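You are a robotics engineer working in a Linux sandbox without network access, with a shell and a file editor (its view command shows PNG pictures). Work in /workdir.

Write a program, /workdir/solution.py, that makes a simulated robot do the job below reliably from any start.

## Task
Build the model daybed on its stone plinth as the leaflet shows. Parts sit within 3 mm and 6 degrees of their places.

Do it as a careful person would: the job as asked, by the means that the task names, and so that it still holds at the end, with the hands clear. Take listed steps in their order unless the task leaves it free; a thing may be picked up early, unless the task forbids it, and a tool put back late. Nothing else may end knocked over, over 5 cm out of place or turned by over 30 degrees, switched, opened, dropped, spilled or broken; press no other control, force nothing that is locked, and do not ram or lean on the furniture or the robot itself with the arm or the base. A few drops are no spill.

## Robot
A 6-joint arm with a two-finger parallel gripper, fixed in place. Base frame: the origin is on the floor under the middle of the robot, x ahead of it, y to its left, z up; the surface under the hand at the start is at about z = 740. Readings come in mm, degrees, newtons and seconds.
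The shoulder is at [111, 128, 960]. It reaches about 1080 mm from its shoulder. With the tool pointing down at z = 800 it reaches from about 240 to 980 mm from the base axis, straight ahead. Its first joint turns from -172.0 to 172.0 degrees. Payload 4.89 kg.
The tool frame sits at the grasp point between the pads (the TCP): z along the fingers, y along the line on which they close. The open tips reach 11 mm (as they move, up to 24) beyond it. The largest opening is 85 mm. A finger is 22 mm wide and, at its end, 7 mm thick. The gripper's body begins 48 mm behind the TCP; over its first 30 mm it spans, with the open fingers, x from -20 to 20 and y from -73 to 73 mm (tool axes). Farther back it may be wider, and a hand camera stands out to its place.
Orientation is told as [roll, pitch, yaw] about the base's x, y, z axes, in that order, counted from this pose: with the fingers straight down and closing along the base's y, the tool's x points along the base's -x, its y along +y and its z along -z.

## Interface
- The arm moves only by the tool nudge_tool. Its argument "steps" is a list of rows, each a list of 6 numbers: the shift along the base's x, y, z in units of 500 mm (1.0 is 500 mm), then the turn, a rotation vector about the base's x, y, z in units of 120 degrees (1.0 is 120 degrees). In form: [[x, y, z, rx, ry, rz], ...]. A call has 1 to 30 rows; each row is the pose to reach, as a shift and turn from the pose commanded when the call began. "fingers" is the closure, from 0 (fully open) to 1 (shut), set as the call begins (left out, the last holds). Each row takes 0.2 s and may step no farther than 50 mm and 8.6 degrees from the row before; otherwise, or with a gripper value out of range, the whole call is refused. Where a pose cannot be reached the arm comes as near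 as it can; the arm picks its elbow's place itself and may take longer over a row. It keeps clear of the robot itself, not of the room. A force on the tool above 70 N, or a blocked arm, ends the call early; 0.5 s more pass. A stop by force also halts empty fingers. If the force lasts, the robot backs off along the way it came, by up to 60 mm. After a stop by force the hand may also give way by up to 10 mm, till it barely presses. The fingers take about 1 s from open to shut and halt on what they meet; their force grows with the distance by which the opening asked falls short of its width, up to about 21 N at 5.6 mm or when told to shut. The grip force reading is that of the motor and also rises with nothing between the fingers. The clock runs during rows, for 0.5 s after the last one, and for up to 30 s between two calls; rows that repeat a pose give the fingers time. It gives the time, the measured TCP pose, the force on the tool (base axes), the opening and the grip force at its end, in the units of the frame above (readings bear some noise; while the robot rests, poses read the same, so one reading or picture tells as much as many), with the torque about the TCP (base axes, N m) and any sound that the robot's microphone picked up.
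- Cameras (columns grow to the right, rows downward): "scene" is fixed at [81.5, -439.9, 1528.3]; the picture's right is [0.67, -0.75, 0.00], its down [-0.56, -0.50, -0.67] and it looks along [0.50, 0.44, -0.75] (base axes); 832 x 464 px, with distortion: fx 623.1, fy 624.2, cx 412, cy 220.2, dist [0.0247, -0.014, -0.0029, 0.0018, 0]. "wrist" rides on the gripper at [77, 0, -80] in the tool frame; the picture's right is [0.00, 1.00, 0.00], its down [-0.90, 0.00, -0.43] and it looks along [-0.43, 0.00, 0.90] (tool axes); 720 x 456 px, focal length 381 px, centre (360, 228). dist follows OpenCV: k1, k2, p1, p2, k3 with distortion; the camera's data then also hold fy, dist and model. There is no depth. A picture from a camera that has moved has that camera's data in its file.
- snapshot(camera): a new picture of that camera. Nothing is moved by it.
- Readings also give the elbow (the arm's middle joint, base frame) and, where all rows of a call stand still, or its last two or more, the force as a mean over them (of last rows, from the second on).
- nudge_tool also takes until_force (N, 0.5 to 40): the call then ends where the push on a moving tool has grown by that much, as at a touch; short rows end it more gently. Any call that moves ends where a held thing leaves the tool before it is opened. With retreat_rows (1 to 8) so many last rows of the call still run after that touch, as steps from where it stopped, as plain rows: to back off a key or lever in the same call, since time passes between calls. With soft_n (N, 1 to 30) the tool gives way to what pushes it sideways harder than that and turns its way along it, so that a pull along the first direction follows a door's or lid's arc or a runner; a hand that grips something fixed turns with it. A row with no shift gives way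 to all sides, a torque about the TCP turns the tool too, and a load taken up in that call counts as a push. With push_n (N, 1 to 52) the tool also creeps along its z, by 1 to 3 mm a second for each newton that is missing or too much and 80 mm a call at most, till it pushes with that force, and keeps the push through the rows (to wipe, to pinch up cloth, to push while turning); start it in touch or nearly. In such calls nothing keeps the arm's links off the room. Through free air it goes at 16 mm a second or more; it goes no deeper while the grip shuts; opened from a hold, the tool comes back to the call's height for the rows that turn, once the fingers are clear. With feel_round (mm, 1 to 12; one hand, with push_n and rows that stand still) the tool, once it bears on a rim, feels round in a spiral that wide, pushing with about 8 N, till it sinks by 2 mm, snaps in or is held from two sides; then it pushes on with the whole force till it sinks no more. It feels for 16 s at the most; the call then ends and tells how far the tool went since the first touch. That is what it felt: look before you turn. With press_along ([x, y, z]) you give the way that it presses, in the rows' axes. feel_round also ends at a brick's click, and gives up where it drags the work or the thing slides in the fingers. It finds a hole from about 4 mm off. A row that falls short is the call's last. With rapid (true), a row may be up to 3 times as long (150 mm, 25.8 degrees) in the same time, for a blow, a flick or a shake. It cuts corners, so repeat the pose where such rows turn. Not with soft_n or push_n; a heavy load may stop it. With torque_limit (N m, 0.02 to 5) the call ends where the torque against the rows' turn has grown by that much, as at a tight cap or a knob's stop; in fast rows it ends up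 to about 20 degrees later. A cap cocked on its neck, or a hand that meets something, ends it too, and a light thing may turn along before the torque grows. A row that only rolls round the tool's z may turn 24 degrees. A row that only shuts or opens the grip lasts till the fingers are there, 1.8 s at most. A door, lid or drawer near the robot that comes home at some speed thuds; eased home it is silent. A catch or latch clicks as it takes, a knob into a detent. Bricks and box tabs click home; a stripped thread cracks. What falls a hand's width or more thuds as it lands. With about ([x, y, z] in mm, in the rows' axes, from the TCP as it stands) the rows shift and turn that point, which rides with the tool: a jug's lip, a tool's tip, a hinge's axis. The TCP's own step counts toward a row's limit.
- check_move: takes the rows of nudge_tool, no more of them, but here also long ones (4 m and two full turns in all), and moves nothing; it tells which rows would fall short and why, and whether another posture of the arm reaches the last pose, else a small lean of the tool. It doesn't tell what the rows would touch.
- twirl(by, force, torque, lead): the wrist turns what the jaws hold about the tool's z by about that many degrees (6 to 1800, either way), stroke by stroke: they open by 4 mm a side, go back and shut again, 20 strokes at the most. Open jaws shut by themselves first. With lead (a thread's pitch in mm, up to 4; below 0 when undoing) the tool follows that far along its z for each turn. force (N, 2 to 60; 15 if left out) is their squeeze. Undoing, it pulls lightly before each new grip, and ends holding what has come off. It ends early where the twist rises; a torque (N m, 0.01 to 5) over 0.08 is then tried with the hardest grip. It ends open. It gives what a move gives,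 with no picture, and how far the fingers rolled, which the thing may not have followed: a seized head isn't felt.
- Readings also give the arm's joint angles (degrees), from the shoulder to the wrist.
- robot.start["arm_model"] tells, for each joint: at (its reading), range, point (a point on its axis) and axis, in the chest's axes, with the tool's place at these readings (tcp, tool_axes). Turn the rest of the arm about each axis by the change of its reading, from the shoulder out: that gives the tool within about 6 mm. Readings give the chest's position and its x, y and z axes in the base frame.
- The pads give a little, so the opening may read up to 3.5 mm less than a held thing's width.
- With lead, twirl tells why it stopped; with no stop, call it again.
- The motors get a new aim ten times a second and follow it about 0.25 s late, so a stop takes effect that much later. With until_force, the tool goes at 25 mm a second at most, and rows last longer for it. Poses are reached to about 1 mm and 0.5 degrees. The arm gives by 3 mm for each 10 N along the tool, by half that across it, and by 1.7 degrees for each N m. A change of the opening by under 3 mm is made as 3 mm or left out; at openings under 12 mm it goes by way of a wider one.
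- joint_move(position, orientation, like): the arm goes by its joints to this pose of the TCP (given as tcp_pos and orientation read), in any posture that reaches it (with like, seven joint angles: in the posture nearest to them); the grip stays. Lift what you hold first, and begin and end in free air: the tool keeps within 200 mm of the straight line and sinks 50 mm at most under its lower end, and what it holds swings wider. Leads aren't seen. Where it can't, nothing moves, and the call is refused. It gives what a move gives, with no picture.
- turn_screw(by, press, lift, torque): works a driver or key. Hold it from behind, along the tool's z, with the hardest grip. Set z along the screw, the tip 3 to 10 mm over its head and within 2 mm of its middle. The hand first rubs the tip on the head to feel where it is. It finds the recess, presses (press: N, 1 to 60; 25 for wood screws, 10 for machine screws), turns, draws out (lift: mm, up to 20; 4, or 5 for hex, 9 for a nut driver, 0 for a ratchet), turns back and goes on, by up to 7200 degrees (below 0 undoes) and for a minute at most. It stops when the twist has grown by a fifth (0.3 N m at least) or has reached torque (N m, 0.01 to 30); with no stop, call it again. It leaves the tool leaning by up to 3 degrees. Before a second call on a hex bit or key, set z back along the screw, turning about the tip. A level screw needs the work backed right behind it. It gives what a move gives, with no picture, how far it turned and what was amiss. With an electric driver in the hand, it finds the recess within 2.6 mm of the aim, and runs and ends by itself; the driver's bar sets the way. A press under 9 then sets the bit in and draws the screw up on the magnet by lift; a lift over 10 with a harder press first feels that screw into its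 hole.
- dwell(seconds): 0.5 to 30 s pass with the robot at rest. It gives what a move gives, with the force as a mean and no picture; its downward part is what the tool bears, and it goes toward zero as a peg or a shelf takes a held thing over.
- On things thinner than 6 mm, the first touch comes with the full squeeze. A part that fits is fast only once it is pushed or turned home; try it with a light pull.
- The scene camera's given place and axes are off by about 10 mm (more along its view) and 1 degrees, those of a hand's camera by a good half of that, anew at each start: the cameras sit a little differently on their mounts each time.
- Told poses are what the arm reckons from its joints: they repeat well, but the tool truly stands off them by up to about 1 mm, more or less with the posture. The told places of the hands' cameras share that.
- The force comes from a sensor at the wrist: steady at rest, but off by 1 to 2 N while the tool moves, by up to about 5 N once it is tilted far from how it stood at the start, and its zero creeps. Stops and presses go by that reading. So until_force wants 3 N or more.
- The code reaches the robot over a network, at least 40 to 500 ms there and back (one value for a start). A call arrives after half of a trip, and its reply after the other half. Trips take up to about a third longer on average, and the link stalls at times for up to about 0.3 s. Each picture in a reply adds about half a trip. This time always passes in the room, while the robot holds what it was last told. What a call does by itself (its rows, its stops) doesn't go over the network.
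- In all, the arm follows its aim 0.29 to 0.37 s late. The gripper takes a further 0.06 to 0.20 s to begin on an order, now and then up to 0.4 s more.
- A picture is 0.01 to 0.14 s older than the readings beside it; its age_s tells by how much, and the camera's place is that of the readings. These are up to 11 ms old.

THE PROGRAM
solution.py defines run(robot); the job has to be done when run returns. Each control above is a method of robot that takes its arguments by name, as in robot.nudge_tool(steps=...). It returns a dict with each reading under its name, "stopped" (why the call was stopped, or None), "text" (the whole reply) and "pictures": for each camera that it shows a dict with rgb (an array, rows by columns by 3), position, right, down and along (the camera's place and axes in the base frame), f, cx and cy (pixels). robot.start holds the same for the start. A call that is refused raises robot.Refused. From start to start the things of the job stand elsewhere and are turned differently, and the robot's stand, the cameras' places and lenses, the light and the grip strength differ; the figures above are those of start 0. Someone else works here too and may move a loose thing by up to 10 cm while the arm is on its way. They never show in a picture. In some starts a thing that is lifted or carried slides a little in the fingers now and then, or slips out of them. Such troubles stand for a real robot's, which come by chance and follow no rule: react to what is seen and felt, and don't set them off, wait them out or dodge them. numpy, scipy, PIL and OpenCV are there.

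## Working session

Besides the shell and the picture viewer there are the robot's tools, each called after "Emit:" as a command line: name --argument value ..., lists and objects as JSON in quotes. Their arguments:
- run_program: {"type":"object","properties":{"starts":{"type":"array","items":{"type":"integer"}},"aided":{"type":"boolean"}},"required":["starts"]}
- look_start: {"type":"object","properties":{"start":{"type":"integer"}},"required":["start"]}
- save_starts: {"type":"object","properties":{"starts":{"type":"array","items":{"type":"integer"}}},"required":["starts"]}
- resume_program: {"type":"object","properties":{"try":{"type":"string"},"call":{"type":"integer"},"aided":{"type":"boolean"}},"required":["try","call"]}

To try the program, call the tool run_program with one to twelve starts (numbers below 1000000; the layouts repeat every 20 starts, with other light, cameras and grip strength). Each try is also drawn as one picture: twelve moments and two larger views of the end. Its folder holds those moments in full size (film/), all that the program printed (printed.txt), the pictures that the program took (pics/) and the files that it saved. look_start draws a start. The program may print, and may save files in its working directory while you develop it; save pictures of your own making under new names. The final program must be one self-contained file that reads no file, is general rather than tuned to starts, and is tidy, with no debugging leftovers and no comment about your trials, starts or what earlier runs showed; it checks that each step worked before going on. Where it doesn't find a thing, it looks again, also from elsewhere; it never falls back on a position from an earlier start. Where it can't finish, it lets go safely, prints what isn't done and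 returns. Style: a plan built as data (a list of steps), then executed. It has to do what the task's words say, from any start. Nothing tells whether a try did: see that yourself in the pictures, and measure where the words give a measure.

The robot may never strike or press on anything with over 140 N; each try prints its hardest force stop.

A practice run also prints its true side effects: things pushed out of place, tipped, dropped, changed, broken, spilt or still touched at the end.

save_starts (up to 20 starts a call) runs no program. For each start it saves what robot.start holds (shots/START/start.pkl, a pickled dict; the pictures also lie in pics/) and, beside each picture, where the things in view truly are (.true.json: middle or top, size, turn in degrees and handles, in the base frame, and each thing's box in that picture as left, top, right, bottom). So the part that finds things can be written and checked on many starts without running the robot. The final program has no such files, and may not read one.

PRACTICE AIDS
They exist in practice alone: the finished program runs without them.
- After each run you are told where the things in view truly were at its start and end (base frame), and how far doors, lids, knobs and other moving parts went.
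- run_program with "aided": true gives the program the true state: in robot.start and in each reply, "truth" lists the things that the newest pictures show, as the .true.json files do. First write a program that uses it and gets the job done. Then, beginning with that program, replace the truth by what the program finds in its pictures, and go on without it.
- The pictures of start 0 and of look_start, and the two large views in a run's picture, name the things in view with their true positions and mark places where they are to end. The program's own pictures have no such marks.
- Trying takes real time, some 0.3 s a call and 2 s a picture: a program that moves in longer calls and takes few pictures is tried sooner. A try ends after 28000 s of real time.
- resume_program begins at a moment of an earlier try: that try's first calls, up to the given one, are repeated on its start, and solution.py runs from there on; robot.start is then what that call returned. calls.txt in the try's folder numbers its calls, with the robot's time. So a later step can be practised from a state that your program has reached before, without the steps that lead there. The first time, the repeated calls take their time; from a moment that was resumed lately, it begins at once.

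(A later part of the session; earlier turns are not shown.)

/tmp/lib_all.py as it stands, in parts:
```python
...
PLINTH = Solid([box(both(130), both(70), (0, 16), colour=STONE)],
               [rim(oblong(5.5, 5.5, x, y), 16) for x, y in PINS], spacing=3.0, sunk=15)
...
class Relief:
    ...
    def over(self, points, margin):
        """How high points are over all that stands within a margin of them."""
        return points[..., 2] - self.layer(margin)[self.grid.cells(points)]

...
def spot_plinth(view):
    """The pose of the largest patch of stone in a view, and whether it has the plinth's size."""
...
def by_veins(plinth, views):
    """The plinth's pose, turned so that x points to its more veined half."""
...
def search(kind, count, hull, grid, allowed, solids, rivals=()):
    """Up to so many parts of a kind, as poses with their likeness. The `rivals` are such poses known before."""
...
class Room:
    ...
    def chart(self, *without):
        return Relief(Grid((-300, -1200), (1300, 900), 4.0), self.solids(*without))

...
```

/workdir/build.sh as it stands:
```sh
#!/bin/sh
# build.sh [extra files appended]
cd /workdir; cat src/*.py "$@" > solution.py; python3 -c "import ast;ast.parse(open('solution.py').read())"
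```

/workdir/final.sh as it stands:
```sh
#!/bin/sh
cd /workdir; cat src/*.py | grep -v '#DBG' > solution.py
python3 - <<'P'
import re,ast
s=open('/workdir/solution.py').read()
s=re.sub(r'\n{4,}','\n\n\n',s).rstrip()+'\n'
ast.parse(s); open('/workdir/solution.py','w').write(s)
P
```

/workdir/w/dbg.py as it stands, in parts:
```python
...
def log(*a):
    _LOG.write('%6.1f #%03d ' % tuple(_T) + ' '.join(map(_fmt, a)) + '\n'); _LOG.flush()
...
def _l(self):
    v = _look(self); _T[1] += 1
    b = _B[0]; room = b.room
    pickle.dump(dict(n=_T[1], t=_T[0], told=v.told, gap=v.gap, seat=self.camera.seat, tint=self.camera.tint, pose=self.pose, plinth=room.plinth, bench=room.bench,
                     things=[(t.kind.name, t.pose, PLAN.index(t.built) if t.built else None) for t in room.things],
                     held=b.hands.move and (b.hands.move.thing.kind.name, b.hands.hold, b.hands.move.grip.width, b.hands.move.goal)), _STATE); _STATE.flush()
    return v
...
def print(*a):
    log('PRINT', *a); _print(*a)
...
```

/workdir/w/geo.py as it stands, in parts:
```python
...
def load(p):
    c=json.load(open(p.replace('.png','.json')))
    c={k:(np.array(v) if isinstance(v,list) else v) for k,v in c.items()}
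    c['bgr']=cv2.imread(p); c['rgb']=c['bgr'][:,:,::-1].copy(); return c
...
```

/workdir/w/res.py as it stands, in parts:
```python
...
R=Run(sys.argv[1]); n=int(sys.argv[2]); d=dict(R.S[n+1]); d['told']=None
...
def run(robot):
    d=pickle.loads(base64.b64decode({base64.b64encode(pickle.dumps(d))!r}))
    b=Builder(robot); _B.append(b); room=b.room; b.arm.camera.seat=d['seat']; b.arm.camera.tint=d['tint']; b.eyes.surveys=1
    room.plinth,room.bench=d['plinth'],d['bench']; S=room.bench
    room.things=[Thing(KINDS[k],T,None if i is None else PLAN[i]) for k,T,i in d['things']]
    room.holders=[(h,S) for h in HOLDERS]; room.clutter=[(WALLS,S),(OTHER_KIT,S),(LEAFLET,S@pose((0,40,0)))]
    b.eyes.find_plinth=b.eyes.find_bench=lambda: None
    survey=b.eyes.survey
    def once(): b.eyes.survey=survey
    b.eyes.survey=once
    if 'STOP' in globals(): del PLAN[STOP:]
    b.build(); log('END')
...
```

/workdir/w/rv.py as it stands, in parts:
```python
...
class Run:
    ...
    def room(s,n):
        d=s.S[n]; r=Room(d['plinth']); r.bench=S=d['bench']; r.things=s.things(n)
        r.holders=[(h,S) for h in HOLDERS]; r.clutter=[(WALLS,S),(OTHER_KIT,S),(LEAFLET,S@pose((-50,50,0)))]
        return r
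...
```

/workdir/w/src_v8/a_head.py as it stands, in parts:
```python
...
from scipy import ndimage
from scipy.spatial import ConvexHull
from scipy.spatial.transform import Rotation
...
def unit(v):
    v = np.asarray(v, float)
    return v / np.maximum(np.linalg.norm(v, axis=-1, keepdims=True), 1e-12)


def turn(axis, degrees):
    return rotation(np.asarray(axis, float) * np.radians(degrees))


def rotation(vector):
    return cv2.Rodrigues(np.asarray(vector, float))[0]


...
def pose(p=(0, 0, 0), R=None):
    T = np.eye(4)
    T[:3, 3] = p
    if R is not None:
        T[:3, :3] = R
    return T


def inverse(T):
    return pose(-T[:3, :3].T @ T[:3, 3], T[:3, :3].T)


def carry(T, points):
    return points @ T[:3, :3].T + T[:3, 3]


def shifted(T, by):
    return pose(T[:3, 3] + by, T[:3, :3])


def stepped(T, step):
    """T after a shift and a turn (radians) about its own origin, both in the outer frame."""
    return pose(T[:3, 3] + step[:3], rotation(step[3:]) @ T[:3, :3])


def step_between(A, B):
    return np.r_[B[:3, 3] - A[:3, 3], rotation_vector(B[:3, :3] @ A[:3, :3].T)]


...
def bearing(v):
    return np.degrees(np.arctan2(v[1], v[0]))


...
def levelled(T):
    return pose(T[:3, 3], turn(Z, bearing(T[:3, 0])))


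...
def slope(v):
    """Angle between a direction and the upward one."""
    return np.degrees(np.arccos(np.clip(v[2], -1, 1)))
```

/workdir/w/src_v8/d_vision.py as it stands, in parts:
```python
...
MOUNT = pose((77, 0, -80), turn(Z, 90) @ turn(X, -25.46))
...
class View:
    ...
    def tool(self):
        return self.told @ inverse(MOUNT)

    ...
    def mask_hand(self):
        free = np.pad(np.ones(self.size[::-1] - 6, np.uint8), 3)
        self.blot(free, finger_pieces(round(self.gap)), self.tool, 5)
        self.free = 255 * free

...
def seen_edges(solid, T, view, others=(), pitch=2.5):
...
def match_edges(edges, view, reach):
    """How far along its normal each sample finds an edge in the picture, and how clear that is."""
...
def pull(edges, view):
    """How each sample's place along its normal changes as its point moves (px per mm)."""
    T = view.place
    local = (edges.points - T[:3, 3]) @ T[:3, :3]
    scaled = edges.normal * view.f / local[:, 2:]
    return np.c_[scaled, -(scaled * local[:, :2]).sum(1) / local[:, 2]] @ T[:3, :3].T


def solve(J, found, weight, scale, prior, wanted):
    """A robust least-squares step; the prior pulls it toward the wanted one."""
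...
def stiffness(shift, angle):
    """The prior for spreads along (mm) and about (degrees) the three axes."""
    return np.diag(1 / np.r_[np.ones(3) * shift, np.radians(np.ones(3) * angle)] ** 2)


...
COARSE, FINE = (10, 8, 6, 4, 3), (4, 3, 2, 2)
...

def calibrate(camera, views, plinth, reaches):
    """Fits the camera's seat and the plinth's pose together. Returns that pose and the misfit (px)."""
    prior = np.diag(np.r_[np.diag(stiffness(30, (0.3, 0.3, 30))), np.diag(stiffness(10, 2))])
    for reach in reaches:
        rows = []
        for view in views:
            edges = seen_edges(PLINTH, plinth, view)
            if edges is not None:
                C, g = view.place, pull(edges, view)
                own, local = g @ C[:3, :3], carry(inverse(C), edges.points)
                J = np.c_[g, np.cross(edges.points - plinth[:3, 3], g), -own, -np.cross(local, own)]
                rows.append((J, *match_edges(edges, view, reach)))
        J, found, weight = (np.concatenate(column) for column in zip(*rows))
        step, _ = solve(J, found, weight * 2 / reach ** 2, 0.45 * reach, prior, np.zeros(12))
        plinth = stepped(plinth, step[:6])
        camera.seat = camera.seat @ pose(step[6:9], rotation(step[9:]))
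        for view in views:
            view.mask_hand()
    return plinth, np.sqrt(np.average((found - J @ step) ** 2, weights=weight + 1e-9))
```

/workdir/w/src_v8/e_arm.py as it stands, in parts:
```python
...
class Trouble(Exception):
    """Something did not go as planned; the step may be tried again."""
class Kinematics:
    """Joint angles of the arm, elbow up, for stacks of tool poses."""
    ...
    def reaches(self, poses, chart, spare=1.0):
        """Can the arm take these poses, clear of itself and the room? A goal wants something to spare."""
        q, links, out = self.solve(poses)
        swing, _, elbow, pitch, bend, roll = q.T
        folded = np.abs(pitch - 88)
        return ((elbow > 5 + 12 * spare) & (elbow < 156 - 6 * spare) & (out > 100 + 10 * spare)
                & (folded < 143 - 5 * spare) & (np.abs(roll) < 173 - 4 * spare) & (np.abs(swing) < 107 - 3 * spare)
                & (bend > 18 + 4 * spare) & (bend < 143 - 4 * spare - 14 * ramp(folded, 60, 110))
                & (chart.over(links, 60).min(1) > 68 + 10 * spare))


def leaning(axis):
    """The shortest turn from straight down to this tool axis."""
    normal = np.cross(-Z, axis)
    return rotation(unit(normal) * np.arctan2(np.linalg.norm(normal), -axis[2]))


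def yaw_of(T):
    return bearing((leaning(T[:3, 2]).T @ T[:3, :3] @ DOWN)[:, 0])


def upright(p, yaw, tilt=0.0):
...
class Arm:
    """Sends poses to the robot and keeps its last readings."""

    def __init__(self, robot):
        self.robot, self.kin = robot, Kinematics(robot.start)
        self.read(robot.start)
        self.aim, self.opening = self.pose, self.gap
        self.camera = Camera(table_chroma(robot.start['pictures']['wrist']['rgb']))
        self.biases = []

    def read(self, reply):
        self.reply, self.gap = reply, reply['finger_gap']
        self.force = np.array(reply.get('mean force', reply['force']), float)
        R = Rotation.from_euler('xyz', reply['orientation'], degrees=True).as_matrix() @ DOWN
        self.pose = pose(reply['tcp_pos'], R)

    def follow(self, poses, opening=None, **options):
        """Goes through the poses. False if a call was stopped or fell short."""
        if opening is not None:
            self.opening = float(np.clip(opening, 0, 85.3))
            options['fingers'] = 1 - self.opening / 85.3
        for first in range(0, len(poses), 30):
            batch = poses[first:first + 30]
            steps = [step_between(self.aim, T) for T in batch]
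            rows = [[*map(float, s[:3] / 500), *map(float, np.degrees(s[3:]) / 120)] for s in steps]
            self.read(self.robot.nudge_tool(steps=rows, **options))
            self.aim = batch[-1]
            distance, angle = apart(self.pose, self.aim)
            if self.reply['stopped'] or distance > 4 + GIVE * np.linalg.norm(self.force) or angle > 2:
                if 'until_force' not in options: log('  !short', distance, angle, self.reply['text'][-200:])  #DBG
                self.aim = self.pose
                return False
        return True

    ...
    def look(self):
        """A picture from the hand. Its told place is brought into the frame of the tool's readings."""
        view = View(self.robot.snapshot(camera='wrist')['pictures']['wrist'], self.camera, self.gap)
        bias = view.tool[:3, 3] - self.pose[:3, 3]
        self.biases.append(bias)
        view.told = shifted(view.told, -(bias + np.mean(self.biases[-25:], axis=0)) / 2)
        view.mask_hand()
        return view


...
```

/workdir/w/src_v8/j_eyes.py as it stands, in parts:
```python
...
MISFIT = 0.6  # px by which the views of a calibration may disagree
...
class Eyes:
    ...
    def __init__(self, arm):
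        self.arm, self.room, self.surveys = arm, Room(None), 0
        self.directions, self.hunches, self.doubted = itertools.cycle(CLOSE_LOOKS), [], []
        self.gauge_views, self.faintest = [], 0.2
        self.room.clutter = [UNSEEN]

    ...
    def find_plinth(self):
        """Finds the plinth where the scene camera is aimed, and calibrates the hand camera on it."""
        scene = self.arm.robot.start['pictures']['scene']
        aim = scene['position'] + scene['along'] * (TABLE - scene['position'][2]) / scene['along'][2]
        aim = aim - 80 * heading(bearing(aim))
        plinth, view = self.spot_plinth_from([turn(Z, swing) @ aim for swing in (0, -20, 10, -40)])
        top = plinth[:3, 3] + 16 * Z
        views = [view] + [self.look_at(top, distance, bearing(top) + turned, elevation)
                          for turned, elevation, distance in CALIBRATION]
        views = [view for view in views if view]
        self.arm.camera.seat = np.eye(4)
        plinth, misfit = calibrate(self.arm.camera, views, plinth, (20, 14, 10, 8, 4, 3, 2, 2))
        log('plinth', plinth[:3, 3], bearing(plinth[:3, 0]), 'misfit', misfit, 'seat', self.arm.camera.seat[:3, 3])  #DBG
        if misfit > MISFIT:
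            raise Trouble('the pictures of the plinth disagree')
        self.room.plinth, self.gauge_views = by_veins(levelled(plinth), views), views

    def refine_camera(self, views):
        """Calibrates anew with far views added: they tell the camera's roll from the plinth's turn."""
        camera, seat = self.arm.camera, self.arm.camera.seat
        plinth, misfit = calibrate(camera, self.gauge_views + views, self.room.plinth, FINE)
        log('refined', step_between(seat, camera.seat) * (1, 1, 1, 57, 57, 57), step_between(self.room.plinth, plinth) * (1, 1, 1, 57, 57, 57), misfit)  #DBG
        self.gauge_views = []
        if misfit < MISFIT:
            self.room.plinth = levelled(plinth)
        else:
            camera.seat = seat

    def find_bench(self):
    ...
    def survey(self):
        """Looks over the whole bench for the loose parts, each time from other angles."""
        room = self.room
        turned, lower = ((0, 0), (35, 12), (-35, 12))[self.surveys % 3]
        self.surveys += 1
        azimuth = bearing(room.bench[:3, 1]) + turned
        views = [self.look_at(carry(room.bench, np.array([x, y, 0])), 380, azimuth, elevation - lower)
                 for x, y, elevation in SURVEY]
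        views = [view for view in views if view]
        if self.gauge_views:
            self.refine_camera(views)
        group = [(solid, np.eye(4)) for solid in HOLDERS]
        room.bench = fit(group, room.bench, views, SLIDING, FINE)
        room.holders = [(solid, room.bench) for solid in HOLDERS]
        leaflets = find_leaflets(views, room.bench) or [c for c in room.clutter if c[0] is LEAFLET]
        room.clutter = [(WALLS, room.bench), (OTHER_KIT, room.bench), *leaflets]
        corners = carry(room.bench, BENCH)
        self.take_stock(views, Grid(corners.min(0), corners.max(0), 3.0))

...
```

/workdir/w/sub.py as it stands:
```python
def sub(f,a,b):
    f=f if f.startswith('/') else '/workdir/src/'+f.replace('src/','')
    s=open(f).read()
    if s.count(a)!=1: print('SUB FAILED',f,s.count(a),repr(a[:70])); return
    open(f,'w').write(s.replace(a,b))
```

```bash
cd /workdir && python3 - <<'E'
exec(open('w/sub.py').read())
s=open('src/d_vision.py').read()
i=s.index('def calibrate(')
s=s[:i]+'''def calibrate(arm, views, plinth, reaches):
    """Fits the plinth's pose, the camera's seat and the wrist's offsets. Returns that pose and the misfit (px)."""
    prior = block_diag(stiffness(30, (0.3, 0.3, 30)), stiffness(10, 2), np.eye(2) / np.radians(0.15) ** 2)
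    for reach in reaches:
        rows = []
        for view in views:
            edges = seen_edges(PLINTH, plinth, view)
            if edges is not None:
                C, g = view.place, pull(edges, view)
                own, local = g @ C[:3, :3], carry(inverse(C), edges.points)
                joints = [np.cross(g, edges.points - point) @ axis for point, axis in arm.kin.wrist_axes(view.tool)]
                J = np.column_stack([g, np.cross(edges.points - plinth[:3, 3], g), -own, np.cross(own, local), *joints])
                rows.append((J, *match_edges(edges, view, reach)))
        J, found, weight = (np.concatenate(column) for column in zip(*rows))
        step, _ = solve(J, found, weight * 2 / reach ** 2, 0.45 * reach, prior, np.zeros(14))
        plinth = stepped(plinth, step[:6])
        arm.correct(arm.camera.seat @ pose(step[6:9], rotation(step[9:12])), arm.offsets + step[12:], views)
    return plinth, np.sqrt(np.average((found - J @ step) ** 2, weights=weight + 1e-9))


'''
open('src/d_vision.py','w').write(s)
sub('a_head.py','from scipy.spatial import ConvexHull','from scipy.linalg import block_diag\nfrom scipy.spatial import ConvexHull')
sub('e_arm.py','''                & (chart.over(links, 60).min(1) > 68 + 10 * spare))
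''','''                & (chart.over(links, 60).min(1) > 68 + 10 * spare))

    def wrist_axes(self, T):
        """A point on the axis and its direction, for the wrist's bend and pitch."""
        centre, second, third = self.solve(T[None])[1][0]
        return [(centre, unit(centre - second)), (second, unit(second - third))]

    def bent(self, T, offsets):
        """A tool pose with those two joints turned a little further (radians)."""
        for (point, axis), offset in zip(self.wrist_axes(T), offsets):
            T = pose(point, rotation(axis * offset)) @ shifted(T, -point)
        return T
''')
sub('e_arm.py','''    """Sends poses to the robot and keeps its last readings."""

    def __init__(self, robot):
        self.robot, self.kin = robot, Kinematics(robot.start)
''','''    """Sends poses to the robot and keeps its last readings, both corrected by the offsets of the wrist's joints."""

    def __init__(self, robot):
        self.robot, self.kin, self.offsets = robot, Kinematics(robot.start), np.zeros(2)
''')
sub('e_arm.py','''        self.pose = pose(reply['tcp_pos'], R)
''','''        self.pose = self.kin.bent(pose(reply['tcp_pos'], R), self.offsets)

    def correct(self, seat, offsets, views):
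        """Takes on a new calibration, and brings some views into line with it."""
        change, self.offsets, self.camera.seat = offsets - self.offsets, offsets, seat
        self.pose, self.aim = self.kin.bent(self.pose, change), self.kin.bent(self.aim, change)
        for view in views:
            view.told = self.kin.bent(view.tool, change) @ MOUNT
            view.mask_hand()
''')
sub('e_arm.py','''            steps = [step_between(self.aim, T) for T in batch]
''','''            origin, *told = (self.kin.bent(T, -self.offsets) for T in [self.aim, *batch])
            steps = [step_between(origin, T) for T in told]
''')
sub('e_arm.py','''        bias = view.tool[:3, 3] - self.pose[:3, 3]
        self.biases.append(bias)
        view.told = shifted(view.told, -(bias + np.mean(self.biases[-25:], axis=0)) / 2)
''','''        tool = self.kin.bent(view.tool, self.offsets)
        self.biases.append((tool - self.pose)[:3, 3])
        view.told = shifted(tool, -(self.biases[-1] + np.mean(self.biases[-25:], axis=0)) / 2) @ MOUNT
''')
sub('j_eyes.py','''        self.arm.camera.seat = np.eye(4)
        plinth, misfit = calibrate(self.arm.camera, views, plinth, (20, 14, 10, 8, 4, 3, 2, 2))
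        log('plinth', plinth[:3, 3], bearing(plinth[:3, 0]), 'misfit', misfit, 'seat', self.arm.camera.seat[:3, 3])  #DBG
        if misfit > MISFIT:
            raise Trouble('the pictures of the plinth disagree')
        self.room.plinth, self.gauge_views = by_veins(levelled(plinth), views), views

    def refine_camera(self, views):
        """Calibrates anew with far views added: they tell the camera's roll from the plinth's turn."""
        camera, seat = self.arm.camera, self.arm.camera.seat
        plinth, misfit = calibrate(camera, self.gauge_views + views, self.room.plinth, FINE)
        log('refined', step_between(seat, camera.seat) * (1, 1, 1, 57, 57, 57), step_between(self.room.plinth, plinth) * (1, 1, 1, 57, 57, 57), misfit)  #DBG
        self.gauge_views = []
        if misfit < MISFIT:
            self.room.plinth = levelled(plinth)
        else:
            camera.seat = seat
''','''        if not self.gauge(views, plinth, (20, 14, 10, 8, 4, 3, 2, 2, 2)):
            raise Trouble('the pictures of the plinth disagree')
        self.room.plinth, self.gauge_views = by_veins(self.room.plinth, views), views

    def gauge(self, views, plinth, reaches):
        """Calibrates on the plinth. If the views disagree, nothing changes but that a little more may pass next."""
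        before = self.arm.camera.seat, self.arm.offsets
        plinth, misfit = calibrate(self.arm, views, plinth, reaches)
        log('plinth', plinth[:3, 3], bearing(plinth[:3, 0]), 'misfit', misfit, 'seat', step_between(np.eye(4), self.arm.camera.seat) * (1, 1, 1, 57, 57, 57), 'offsets', np.degrees(self.arm.offsets))  #DBG
        if misfit < self.misfit:
            self.room.plinth = levelled(plinth)
            return True
        self.arm.correct(*before, views)
        self.misfit *= 1.1
        return False
''')
sub('j_eyes.py','''        """Looks over the whole bench for the loose parts, each time from other angles."""
''','''        """Looks over the whole bench for the loose parts, each time from other angles.

        The first time, its far views refine the calibration: they tell the camera's roll from the plinth's turn.
        """
''')
sub('j_eyes.py','''            self.refine_camera(views)
''','''            self.gauge(self.gauge_views + views, room.plinth, FINE)
            self.gauge_views = []
''')
sub('j_eyes.py','''        self.gauge_views, self.faintest = [], 0.2
''','''        self.gauge_views, self.misfit, self.faintest = [], MISFIT, 0.2
''')
E
sed -i "s/seat=self.camera.seat, tint/seat=self.camera.seat, offsets=self.offsets, tint/" w/dbg.py
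sed -i "s/b.arm.camera.seat=d\['seat'\];/b.arm.correct(d['seat'],d.get('offsets',np.zeros(2)),[]);/" w/res.py
grep -n "correct" w/res.py | cut -c1-120; sed -n 1,30p w/dev.py
cat > w/t76.py <<'E'
exec(open('/workdir/w/rv.py').read().rsplit("if __name__",1)[0])
import re
st=pickle.load(open('/workdir/shots/204/start.pkl','rb'))
class Rb: start=st
def find(s): return [os.path.basename(d) for d in sorted(glob.glob('/workdir/runs/*_start%d'%s)) if os.path.exists(d+'/state.pkl') and os.path.getsize(d+'/state.pkl')>3000 and 'misfit' in open(d+'/log.txt').read()][-1]
for s in (204,168,176,128,164,161,163,165,166,167,169,170,178,141):
    name=find(s); R=Run(name); arm=Arm(Rb); arm.camera=R.cam
    L=open(R.dir+'/log.txt').read()
    last=int(re.search(r'#(\d+) plinth',L)[1])
    views=[R.view(n) for n in range(last-6,last+1)]; R.cam.seat=np.eye(4)
    P,_=spot_plinth(views[0]); P,m=calibrate(arm,views,P,(20,14,10,8,4,3,2,2,2))
    show=lambda:print(name,'%.2f'%m,P[:3,3],'yaw %.2f tilt %.2f'%(bearing(P[:3,0]),slope(P[:3,2])),step_between(np.eye(4),R.cam.seat)*(1,1,1,57,57,57),np.degrees(arm.offsets))
    show()
    r=re.search(r'#(\d+) refined',L)
    if r:
        more=[R.view(n) for n in range(last+1,int(r[1])+1)]
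        for v in more: v.told=arm.kin.bent(v.tool,arm.offsets)@MOUNT
        P,m=calibrate(arm,views+more,levelled(P),FINE); show()
E
./build.sh w/dbg.py; python3 w/t76.py
```

```text
11:    b=Builder(robot); _B.append(b); room=b.room; b.arm.correct(d['seat'],d.get('offsets',np.zeros(2)),[]); b.arm.came
import glob,os,pickle,sys,json,time
_here=os.path.dirname(os.path.abspath(__file__)) if '__file__' in globals() else '/workdir/w'
_src=''.join(open(f).read() for f in sorted(glob.glob('/workdir/src/*.py')))
open('/tmp/lib_all.py','w').write(_src)
exec(compile(_src,'/tmp/lib_all.py','exec'),globals())
np.set_printoptions(precision=2,suppress=True,linewidth=160)
def gam(im,g=0.7): return (255*(np.clip(im,0,255)/255.)**g).astype(np.uint8)
def montage(ims,cols,path='/workdir/w/a.png'):
    h=max(i.shape[0] for i in ims); w=max(i.shape[1] for i in ims)
    ims=[cv2.copyMakeBorder(i,0,h-i.shape[0],0,w-i.shape[1],0) for i in ims]
    while len(ims)%cols: ims.append(ims[0]*0)
    cv2.imwrite(path,np.vstack([np.hstack(ims[i:i+cols]) for i in range(0,len(ims),cols)]))
def overlay(view,items,size=480,pad=12,draw=True):
    """items: list of (solid,T); crop round the first"""
    s,T=items[0]
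    uv,_=view.project(carry(T,s.corners)); lo=uv.min(0)-pad; hi=uv.max(0)+pad
    lo=np.maximum(lo,0); hi=np.minimum(hi,view.size)
    if (hi<=lo+4).any(): return np.zeros((size,size,3),np.uint8)
    k=size/max(hi-lo)
    M=np.array([[k,0,-lo[0]*k],[0,k,-lo[1]*k]])
    im=cv2.warpAffine(gam(view.rgb[:,:,::-1]),M,tuple(int(v) for v in (hi-lo)*k),flags=cv2.INTER_CUBIC)
    for s,T in items if draw else []:
        e=seen_edges(s,T,view)
        if e is None: continue
        for p,o in zip(e.uv,e.outline):
            cv2.circle(im,tuple(int(round(v*16)) for v in (p-lo)*k),14,(0,255,0) if o else (255,200,0),-1,cv2.LINE_AA,4)
    return im
def ortho(view,T,x,y,k=10,grid=5):
    """the plane z=0 of T, k px per mm"""
    gx,gy=np.meshgrid(np.arange(x[0],x[1],1/k),np.arange(y[1],y[0],-1/k))
063_start204 0.24 [576.39  94.34 740.12] yaw 88.21 tilt 0.11 [-0.65 -0.36 16.21  0.52 -0.52  0.65] [-0.36  0.24]
048_start168 0.30 [524.33 138.47 739.54] yaw 129.84 tilt 0.16 [ 6.27 -7.34 -8.55 -0.37  0.05  0.47] [0.21 0.02]
050_start176 0.23 [572.63 162.62 740.53] yaw 87.64 tilt 0.12 [-0.43  2.38 -4.99 -0.44 -0.5   0.71] [-0.22 -0.05]
050_start176 0.23 [572.79 162.58 740.44] yaw 87.62 tilt 0.15 [-0.36  2.21 -4.9  -0.47 -0.51  0.73] [-0.23 -0.08]
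033_start128 0.19 [525.02 136.59 739.56] yaw 129.65 tilt 0.07 [-0.16 -2.84 -3.23 -0.07 -0.15  0.28] [-0.09  0.12]
061_start164 0.23 [575.93  96.22 739.69] yaw 88.89 tilt 0.06 [-4.52  2.29 -0.88  0.15  0.19  0.31] [0.01 0.01]
061_start164 0.26 [576.15  96.21 739.71] yaw 88.87 tilt 0.07 [-4.97  2.01 -0.81  0.1   0.28  0.35] [ 0.02 -0.02]
061_start161 0.31 [595.36 138.89 739.75] yaw 25.84 tilt 0.06 [ 5.23 -5.28 -8.02  0.19 -0.02 -0.46] [-0.    0.02]
061_start161 0.30 [595.28 138.63 739.83] yaw 25.93 tilt 0.04 [ 5.4  -5.63 -8.07  0.12 -0.05 -0.56] [-0.04  0.02]
061_start163 0.19 [625.94 185.74 740.23] yaw 88.08 tilt 0.03 [ 1.54  2.96  7.11 -0.57 -0.57  0.13] [0.   0.01]
061_start163 0.23 [626.44 185.69 740.14] yaw 88.32 tilt 0.04 [ 1.07  2.76  7.35 -0.6  -0.47 -0.09] [-0.02 -0.06]
061_start165 0.23 [681.52 -12.   739.69] yaw 90.41 tilt 0.11 [-3.98 -7.1   6.37  0.04 -0.01  0.25] [ 0.01 -0.01]
061_start165 0.25 [681.71 -11.82 739.67] yaw 90.41 tilt 0.08 [-4.17 -6.94  6.4   0.08  0.02  0.26] [ 0.05 -0.02]
061_start166 0.22 [674.86 146.39 739.71] yaw 88.44 tilt 0.04 [-1.46 -2.61  1.41  0.08 -0.28  0.55] [-0.04 -0.01]
061_start166 0.24 [674.65 146.3  739.61] yaw 88.52 tilt 0.03 [-1.44 -2.57  1.52  0.08 -0.28  0.46] [-0.05  0.02]
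061_start167 0.24 [ 506.96 -461.74  739.37] yaw 44.83 tilt 0.06 [ 0.85 -0.42  2.92  0.54 -0.39  0.4 ] [ 0.01 -0.08]
061_start167 0.23 [ 506.95 -461.85  739.5 ] yaw 44.90 tilt 0.05 [ 0.56 -0.94  2.83  0.42 -0.33  0.34] [-0.   -0.09]
061_start169 0.28 [684.98  33.39 739.68] yaw 90.02 tilt 0.04 [-5.17  0.01  6.79  0.44 -0.59  0.39] [ 0.05 -0.03]
061_start169 0.30 [684.86  33.25 739.76] yaw 90.03 tilt 0.06 [-5.16 -0.11  6.69  0.41 -0.59  0.39] [ 0.03 -0.02]
061_start170 0.27 [518.33 142.63 740.03] yaw 178.08 tilt 0.10 [ 1.73  1.03  2.19 -0.23 -0.18 -0.47] [-0.1  -0.03]
061_start170 0.31 [518.02 142.59 740.21] yaw 178.27 tilt 0.05 [ 1.63  1.04  2.02 -0.24 -0.16 -0.65] [-0.11  0.01]
061_start178 0.27 [ 466.4  -364.64  739.62] yaw 115.52 tilt 0.04 [-4.51  3.43  6.84  0.06 -0.01 -0.07] [ 0.02 -0.  ]
061_start178 0.29 [ 466.04 -364.7   739.6 ] yaw 115.77 tilt 0.03 [-4.99  3.13  6.88 -0.    0.09 -0.3 ] [-0.03  0.01]
061_start141 0.22 [595.32 138.48 739.62] yaw 26.04 tilt 0.06 [ 0.16  1.7   4.41 -0.22  0.08 -0.18] [-0.04 -0.04]
061_start141 0.22 [595.36 138.61 739.51] yaw 25.94 tilt 0.08 [ 0.31  1.77  4.51 -0.2   0.05 -0.08] [-0.01 -0.05]
```

Emit:
run_program --starts '[204]'

```text
start 204: the program ran to its end; ended at 1012 s after 528 calls; force stops 0; side effects: none; picture: runs/065_start204/film.png
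truly, at the start (base frame, mm): stone plinth middle [576.0, 97.0, 748.0], turned -91.0 degrees; model leg middle [475.0, -84.0, 770.0], turned -109.0 degrees; model leg middle [452.0, 41.0, 770.0], turned -37.0 degrees; model leg middle [781.0, -151.0, 773.0], turned -158.0 degrees; model leg middle [732.0, -94.0, 757.0], turned 2.0 degrees; short apron middle [778.0, -248.0, 749.0], turned 129.0 degrees; long apron middle [700.0, 83.0, 756.0], turned -90.0 degrees; short apron middle [876.0, -246.0, 751.0], turned -81.0 degrees; long apron middle [750.0, 83.0, 756.0], turned -90.0 degrees; seat frame middle [609.0, 314.0, 746.0], turned -1.0 degrees; yellow model pad middle [550.0, 416.0, 746.0], turned 3.0 degrees; red model pad middle [558.0, 485.0, 746.0], turned -1.0 degrees; model backrest middle [805.0, 83.0, 764.0], turned -90.0 degrees; model armrest middle [555.0, -166.0, 760.0], turned 0.0 degrees; model armrest middle [555.0, -212.0, 760.0], turned 0.0 degrees; model bolster middle [742.0, -58.0, 747.0], turned -89.0 degrees
truly, at the end (base frame, mm): stone plinth middle [576.0, 97.0, 748.0], turned -91.0 degrees; model leg middle [533.0, 202.0, 776.0], turned -1.0 degrees; model leg middle [529.0, -7.0, 776.0], turned -91.0 degrees; model leg middle [619.0, -9.0, 776.0], turned 179.0 degrees; short apron middle [574.0, -8.0, 785.0], turned -1.0 degrees; long apron middle [622.0, 95.0, 785.0], turned 89.0 degrees; seat frame middle [576.0, 97.0, 802.0], turned -91.0 degrees; yellow model pad middle [557.0, 98.0, 810.0], turned 89.0 degrees; red model pad middle [595.0, 97.0, 810.0], turned -91.0 degrees; model backrest middle [623.0, 95.0, 820.0], turned -91.0 degrees; model armrest middle [573.0, 203.0, 816.0], turned -1.0 degrees; model armrest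 middle [569.0, -9.0, 816.0], turned -1.0 degrees; model bolster middle [574.0, 13.0, 823.0], turned -91.0 degrees; model cushion middle [576.0, 48.0, 823.0], turned -1.0 degrees; model bolster middle [578.0, 183.0, 823.0], turned -91.0 degrees; model cushion middle [577.0, 148.0, 823.0], turned -1.0 degrees
```

```bash
cd /workdir && grep -E "plinth \[|STEP|in short|tipped|PRINT|pressed|inspect|END" runs/065_start204/log.txt | sed 's/from .*//' | cut -c1-150 | awk '{$1="";$2="";print}' | tr -s ' '
```

```text
 plinth [576.49 94.28 740.14] 88.26 misfit 0.23 seat [-0.68 -0.42 16.22 0.51 -0.51 0.6 ] offsets [-0.37 0.23]
 plinth [576.7 94.05 740.12] -91.40 misfit 0.27 seat [-0.95 -0.47 16.22 0.5 -0.45 0.27] offsets [-0.4 0.2]
 STEP leg (-104.00 -45.00 6)
 in short 1.36 force [-0.4 -0.7 6.3] at [ 0.09 -0.01 0.02 -0.55 -0.06 0.14]
 inspect [ 0.14 -0.1 -0.58 0.18 -0.19 0.2 ] 0.85 0.87
 STEP leg (-104.00 45.00 6)
 in short 0.21 force [ 0.6 -0.6 0.9] at [-0.49 0.66 0.21 0.37 0.06 0.1 ]
 inspect [-0.02 -0.06 -0.26 -0.05 0.02 0.12] 0.83 0.84
 STEP leg (104.00 -45.00 6)
 in short -0.07 force [ 0.6 -0.3 0.6] at [-0.06 -0.5 -0.04 -0.14 -0.54 0.02]
 inspect [ 0.1 -0.05 -0.57 -0.01 0.03 -0.16] 0.90 0.91
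 STEP leg (104.00 45.00 6)
 in short 1.63 force [0.3 0.7 7.5] at [ 0.06 -0.37 -0.27 -0.04 0.04 -0.12]
 pressed -2.77 [ 1.5 0.5 -0.1]
 inspect [-0.09 -0.15 0.04 0.02 0.21 -0.16] 0.98 0.99
 STEP short apron (-104.40 0 34)
 in short 0.23 force [-0.2 -0.8 4.5] at [ 0.26 -0.07 -0.67 0.07 -0.07 -0.16]
 inspect [-0.04 -0.04 -0.53 -0.23 0.33 -0.07] 0.96 1.00
 STEP short apron (104.40 0 34) None
 STEP short apron (104.40 0 34)
 in short 1.41 force [-0.5 0.4 7.2] at [ 0.35 0.38 -0.32 0.19 -0.13 0.22]
 inspect [-0.11 -0.06 0.05 0.1 0.5 0.04] 0.98 1.00
 STEP long apron (0 -45.60 34)
 in short 1.57 force [ 0.1 -0.5 1.4] at [ 0.44 -0.03 1.65 0.25 0.05 -0.11]
 pressed 0.07 [ 0.6 -0.4 -0.4]
 inspect [ 0.33 -0.17 -0.58 0.23 0.01 -0.13] 0.91 0.96
 STEP long apron (0 45.60 34)
 in short 1.41 force [-1.2 0. 6.4] at [-0.31 0.24 -0.34 -0.18 -0.15 0.1 ]
 inspect [-0.03 -0.52 -0.39 -0.48 0.01 -0.07] 0.93 0.96
 STEP seat frame (0 0 56)
 in short 1.41 force [-0.4 -0.4 5.2] at [ 0.27 -0.45 0.12 -0.03 -0.1 0.11]
 inspect [ 0.08 -0.03 -0.13 -0.02 -0.09 -0.04] 0.83 0.83
 STEP yellow pad (0 -19.30 64)
 in short -0.05 force [ 0.5 -0.7 -0.3] at [ 0.35 -0.67 0.05 0.2 -0.16 0.31]
 pressed -0.17 [ 1.3 -0.5 0.4]
 pressed -0.06 [ 0.5 -0.7 0.7]
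 inspect [-0.18 1.1 -1.02 0.3 -0.16 0.09] 0.83 0.99
 STEP red pad (0 18.60 64)
 STEP red pad (0 18.60 64)
 in short -0.45 force [ 1. -0.4 1.1] at [ 0.08 -0.1 -0.34 -0.21 0.11 0.3 ]
 pressed 0.03 [ 0.1 -0.7 0.7]
 pressed 0.26 [ 1. -0.4 0.1]
 inspect [-0.24 0.35 -0.57 -0.21 -0.02 0.1 ] 0.63 0.72
 STEP bolster (-86 0 76)
 in short -0.73 force [ 0.5 -0.5 0.6] at [ 0.33 -0.54 -0.73 0.37 -0.03 -0.29]
 inspect [-0.26 -0.18 -0.01 -0.08 0.4 -0.66] 0.49 0.57
 STEP bolster (86 0 76)
 in short -1.01 force [ 0.9 -0.2 1.3] at [ 0.02 -0.14 -1.01 0.04 -0.31 -0.43]
 inspect [-0.4 -0.11 0.27 -0.02 0.51 -0.77] 0.49 0.55
 STEP low table (0 0 76)
 in short -0.45 force [ 1. -0.4 0.8] at [-0.15 -0.14 -0.45 0.15 0.06 0.07]
 inspect [-0.23 0.04 -0.93 -0.4 0.47 -0.19] 0.45 0.73
 STEP cushion (-50 0 76)
 in short -0.47 force [ 0.7 -1. 0.6] at [ 0.27 0.08 -0.47 -0. -0. -0.22]
 inspect [ 0.27 -0.16 0.08 -0.1 -0.33 0.47] 0.44 0.44
 STEP cushion (50 0 76)
 in short -1.03 force [ 0.8 -0.6 0.5] at [ 0.68 0.23 -1.03 -0.02 -0.12 0.26]
 inspect [-0.05 0.38 0.52 0.19 0.1 0.7 ] 0.43 0.42
 STEP backrest (0 47 58)
 in short -0.27 force [0.2 0.9 4.4] at [ 0.44 -0.16 -1.1 -0.28 0.02 -0.12]
 pressed -0.05 [ 0.2 -0.5 0.7]
 inspect [-0.04 0.08 0.44 0.23 0.03 -0.22] 0.49 0.51
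 STEP armrest (-106 -5 58)
 in short -0.06 force [-0.6 -1. -0.1] at [-0.34 0.29 -0.06 0.07 -0.04 -0.01]
 pressed 0.28 [ 0.6 -0.2 0.6]
 inspect [-0.09 0.5 -0.18 0.09 0.01 0.05] 0.37 0.46
 STEP armrest (106 -5 58)
 in short -0.75 force [ 0.2 -0.6 -0.2] at [-0.1 0.16 -0.76 -0.34 -0.08 0.19]
 pressed 0.31 [ 1.3 -0.7 0.6]
 inspect [-3.72 -3.82 -0.02 -0.48 -0.03 0.49] 0.30 0.47
 END cpu 145.41 rss 302
```

View /workdir/runs/065_start204/film.png

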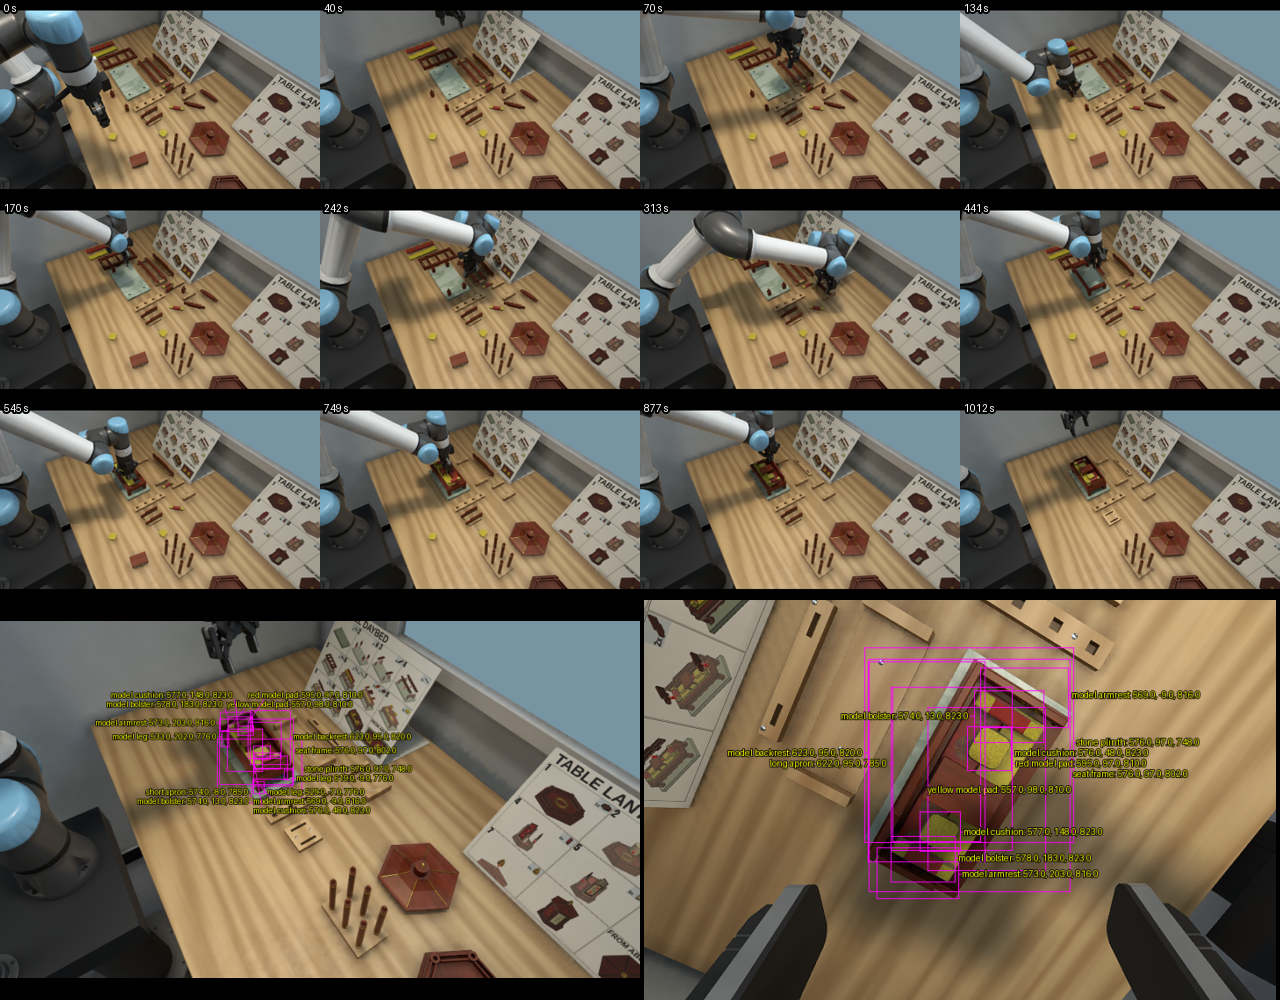

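```bash
cd /workdir && ls runs/065_start204; cp -r src w/src_v9
./final.sh; python3 w/lint.py; awk 'length>120' solution.py; cp solution.py w/final_v9.py; ./build.sh w/dbg.py
```

```text
calls.txt
film
film.png
log.txt
pics
printed.txt
solution.py
state.pkl
```

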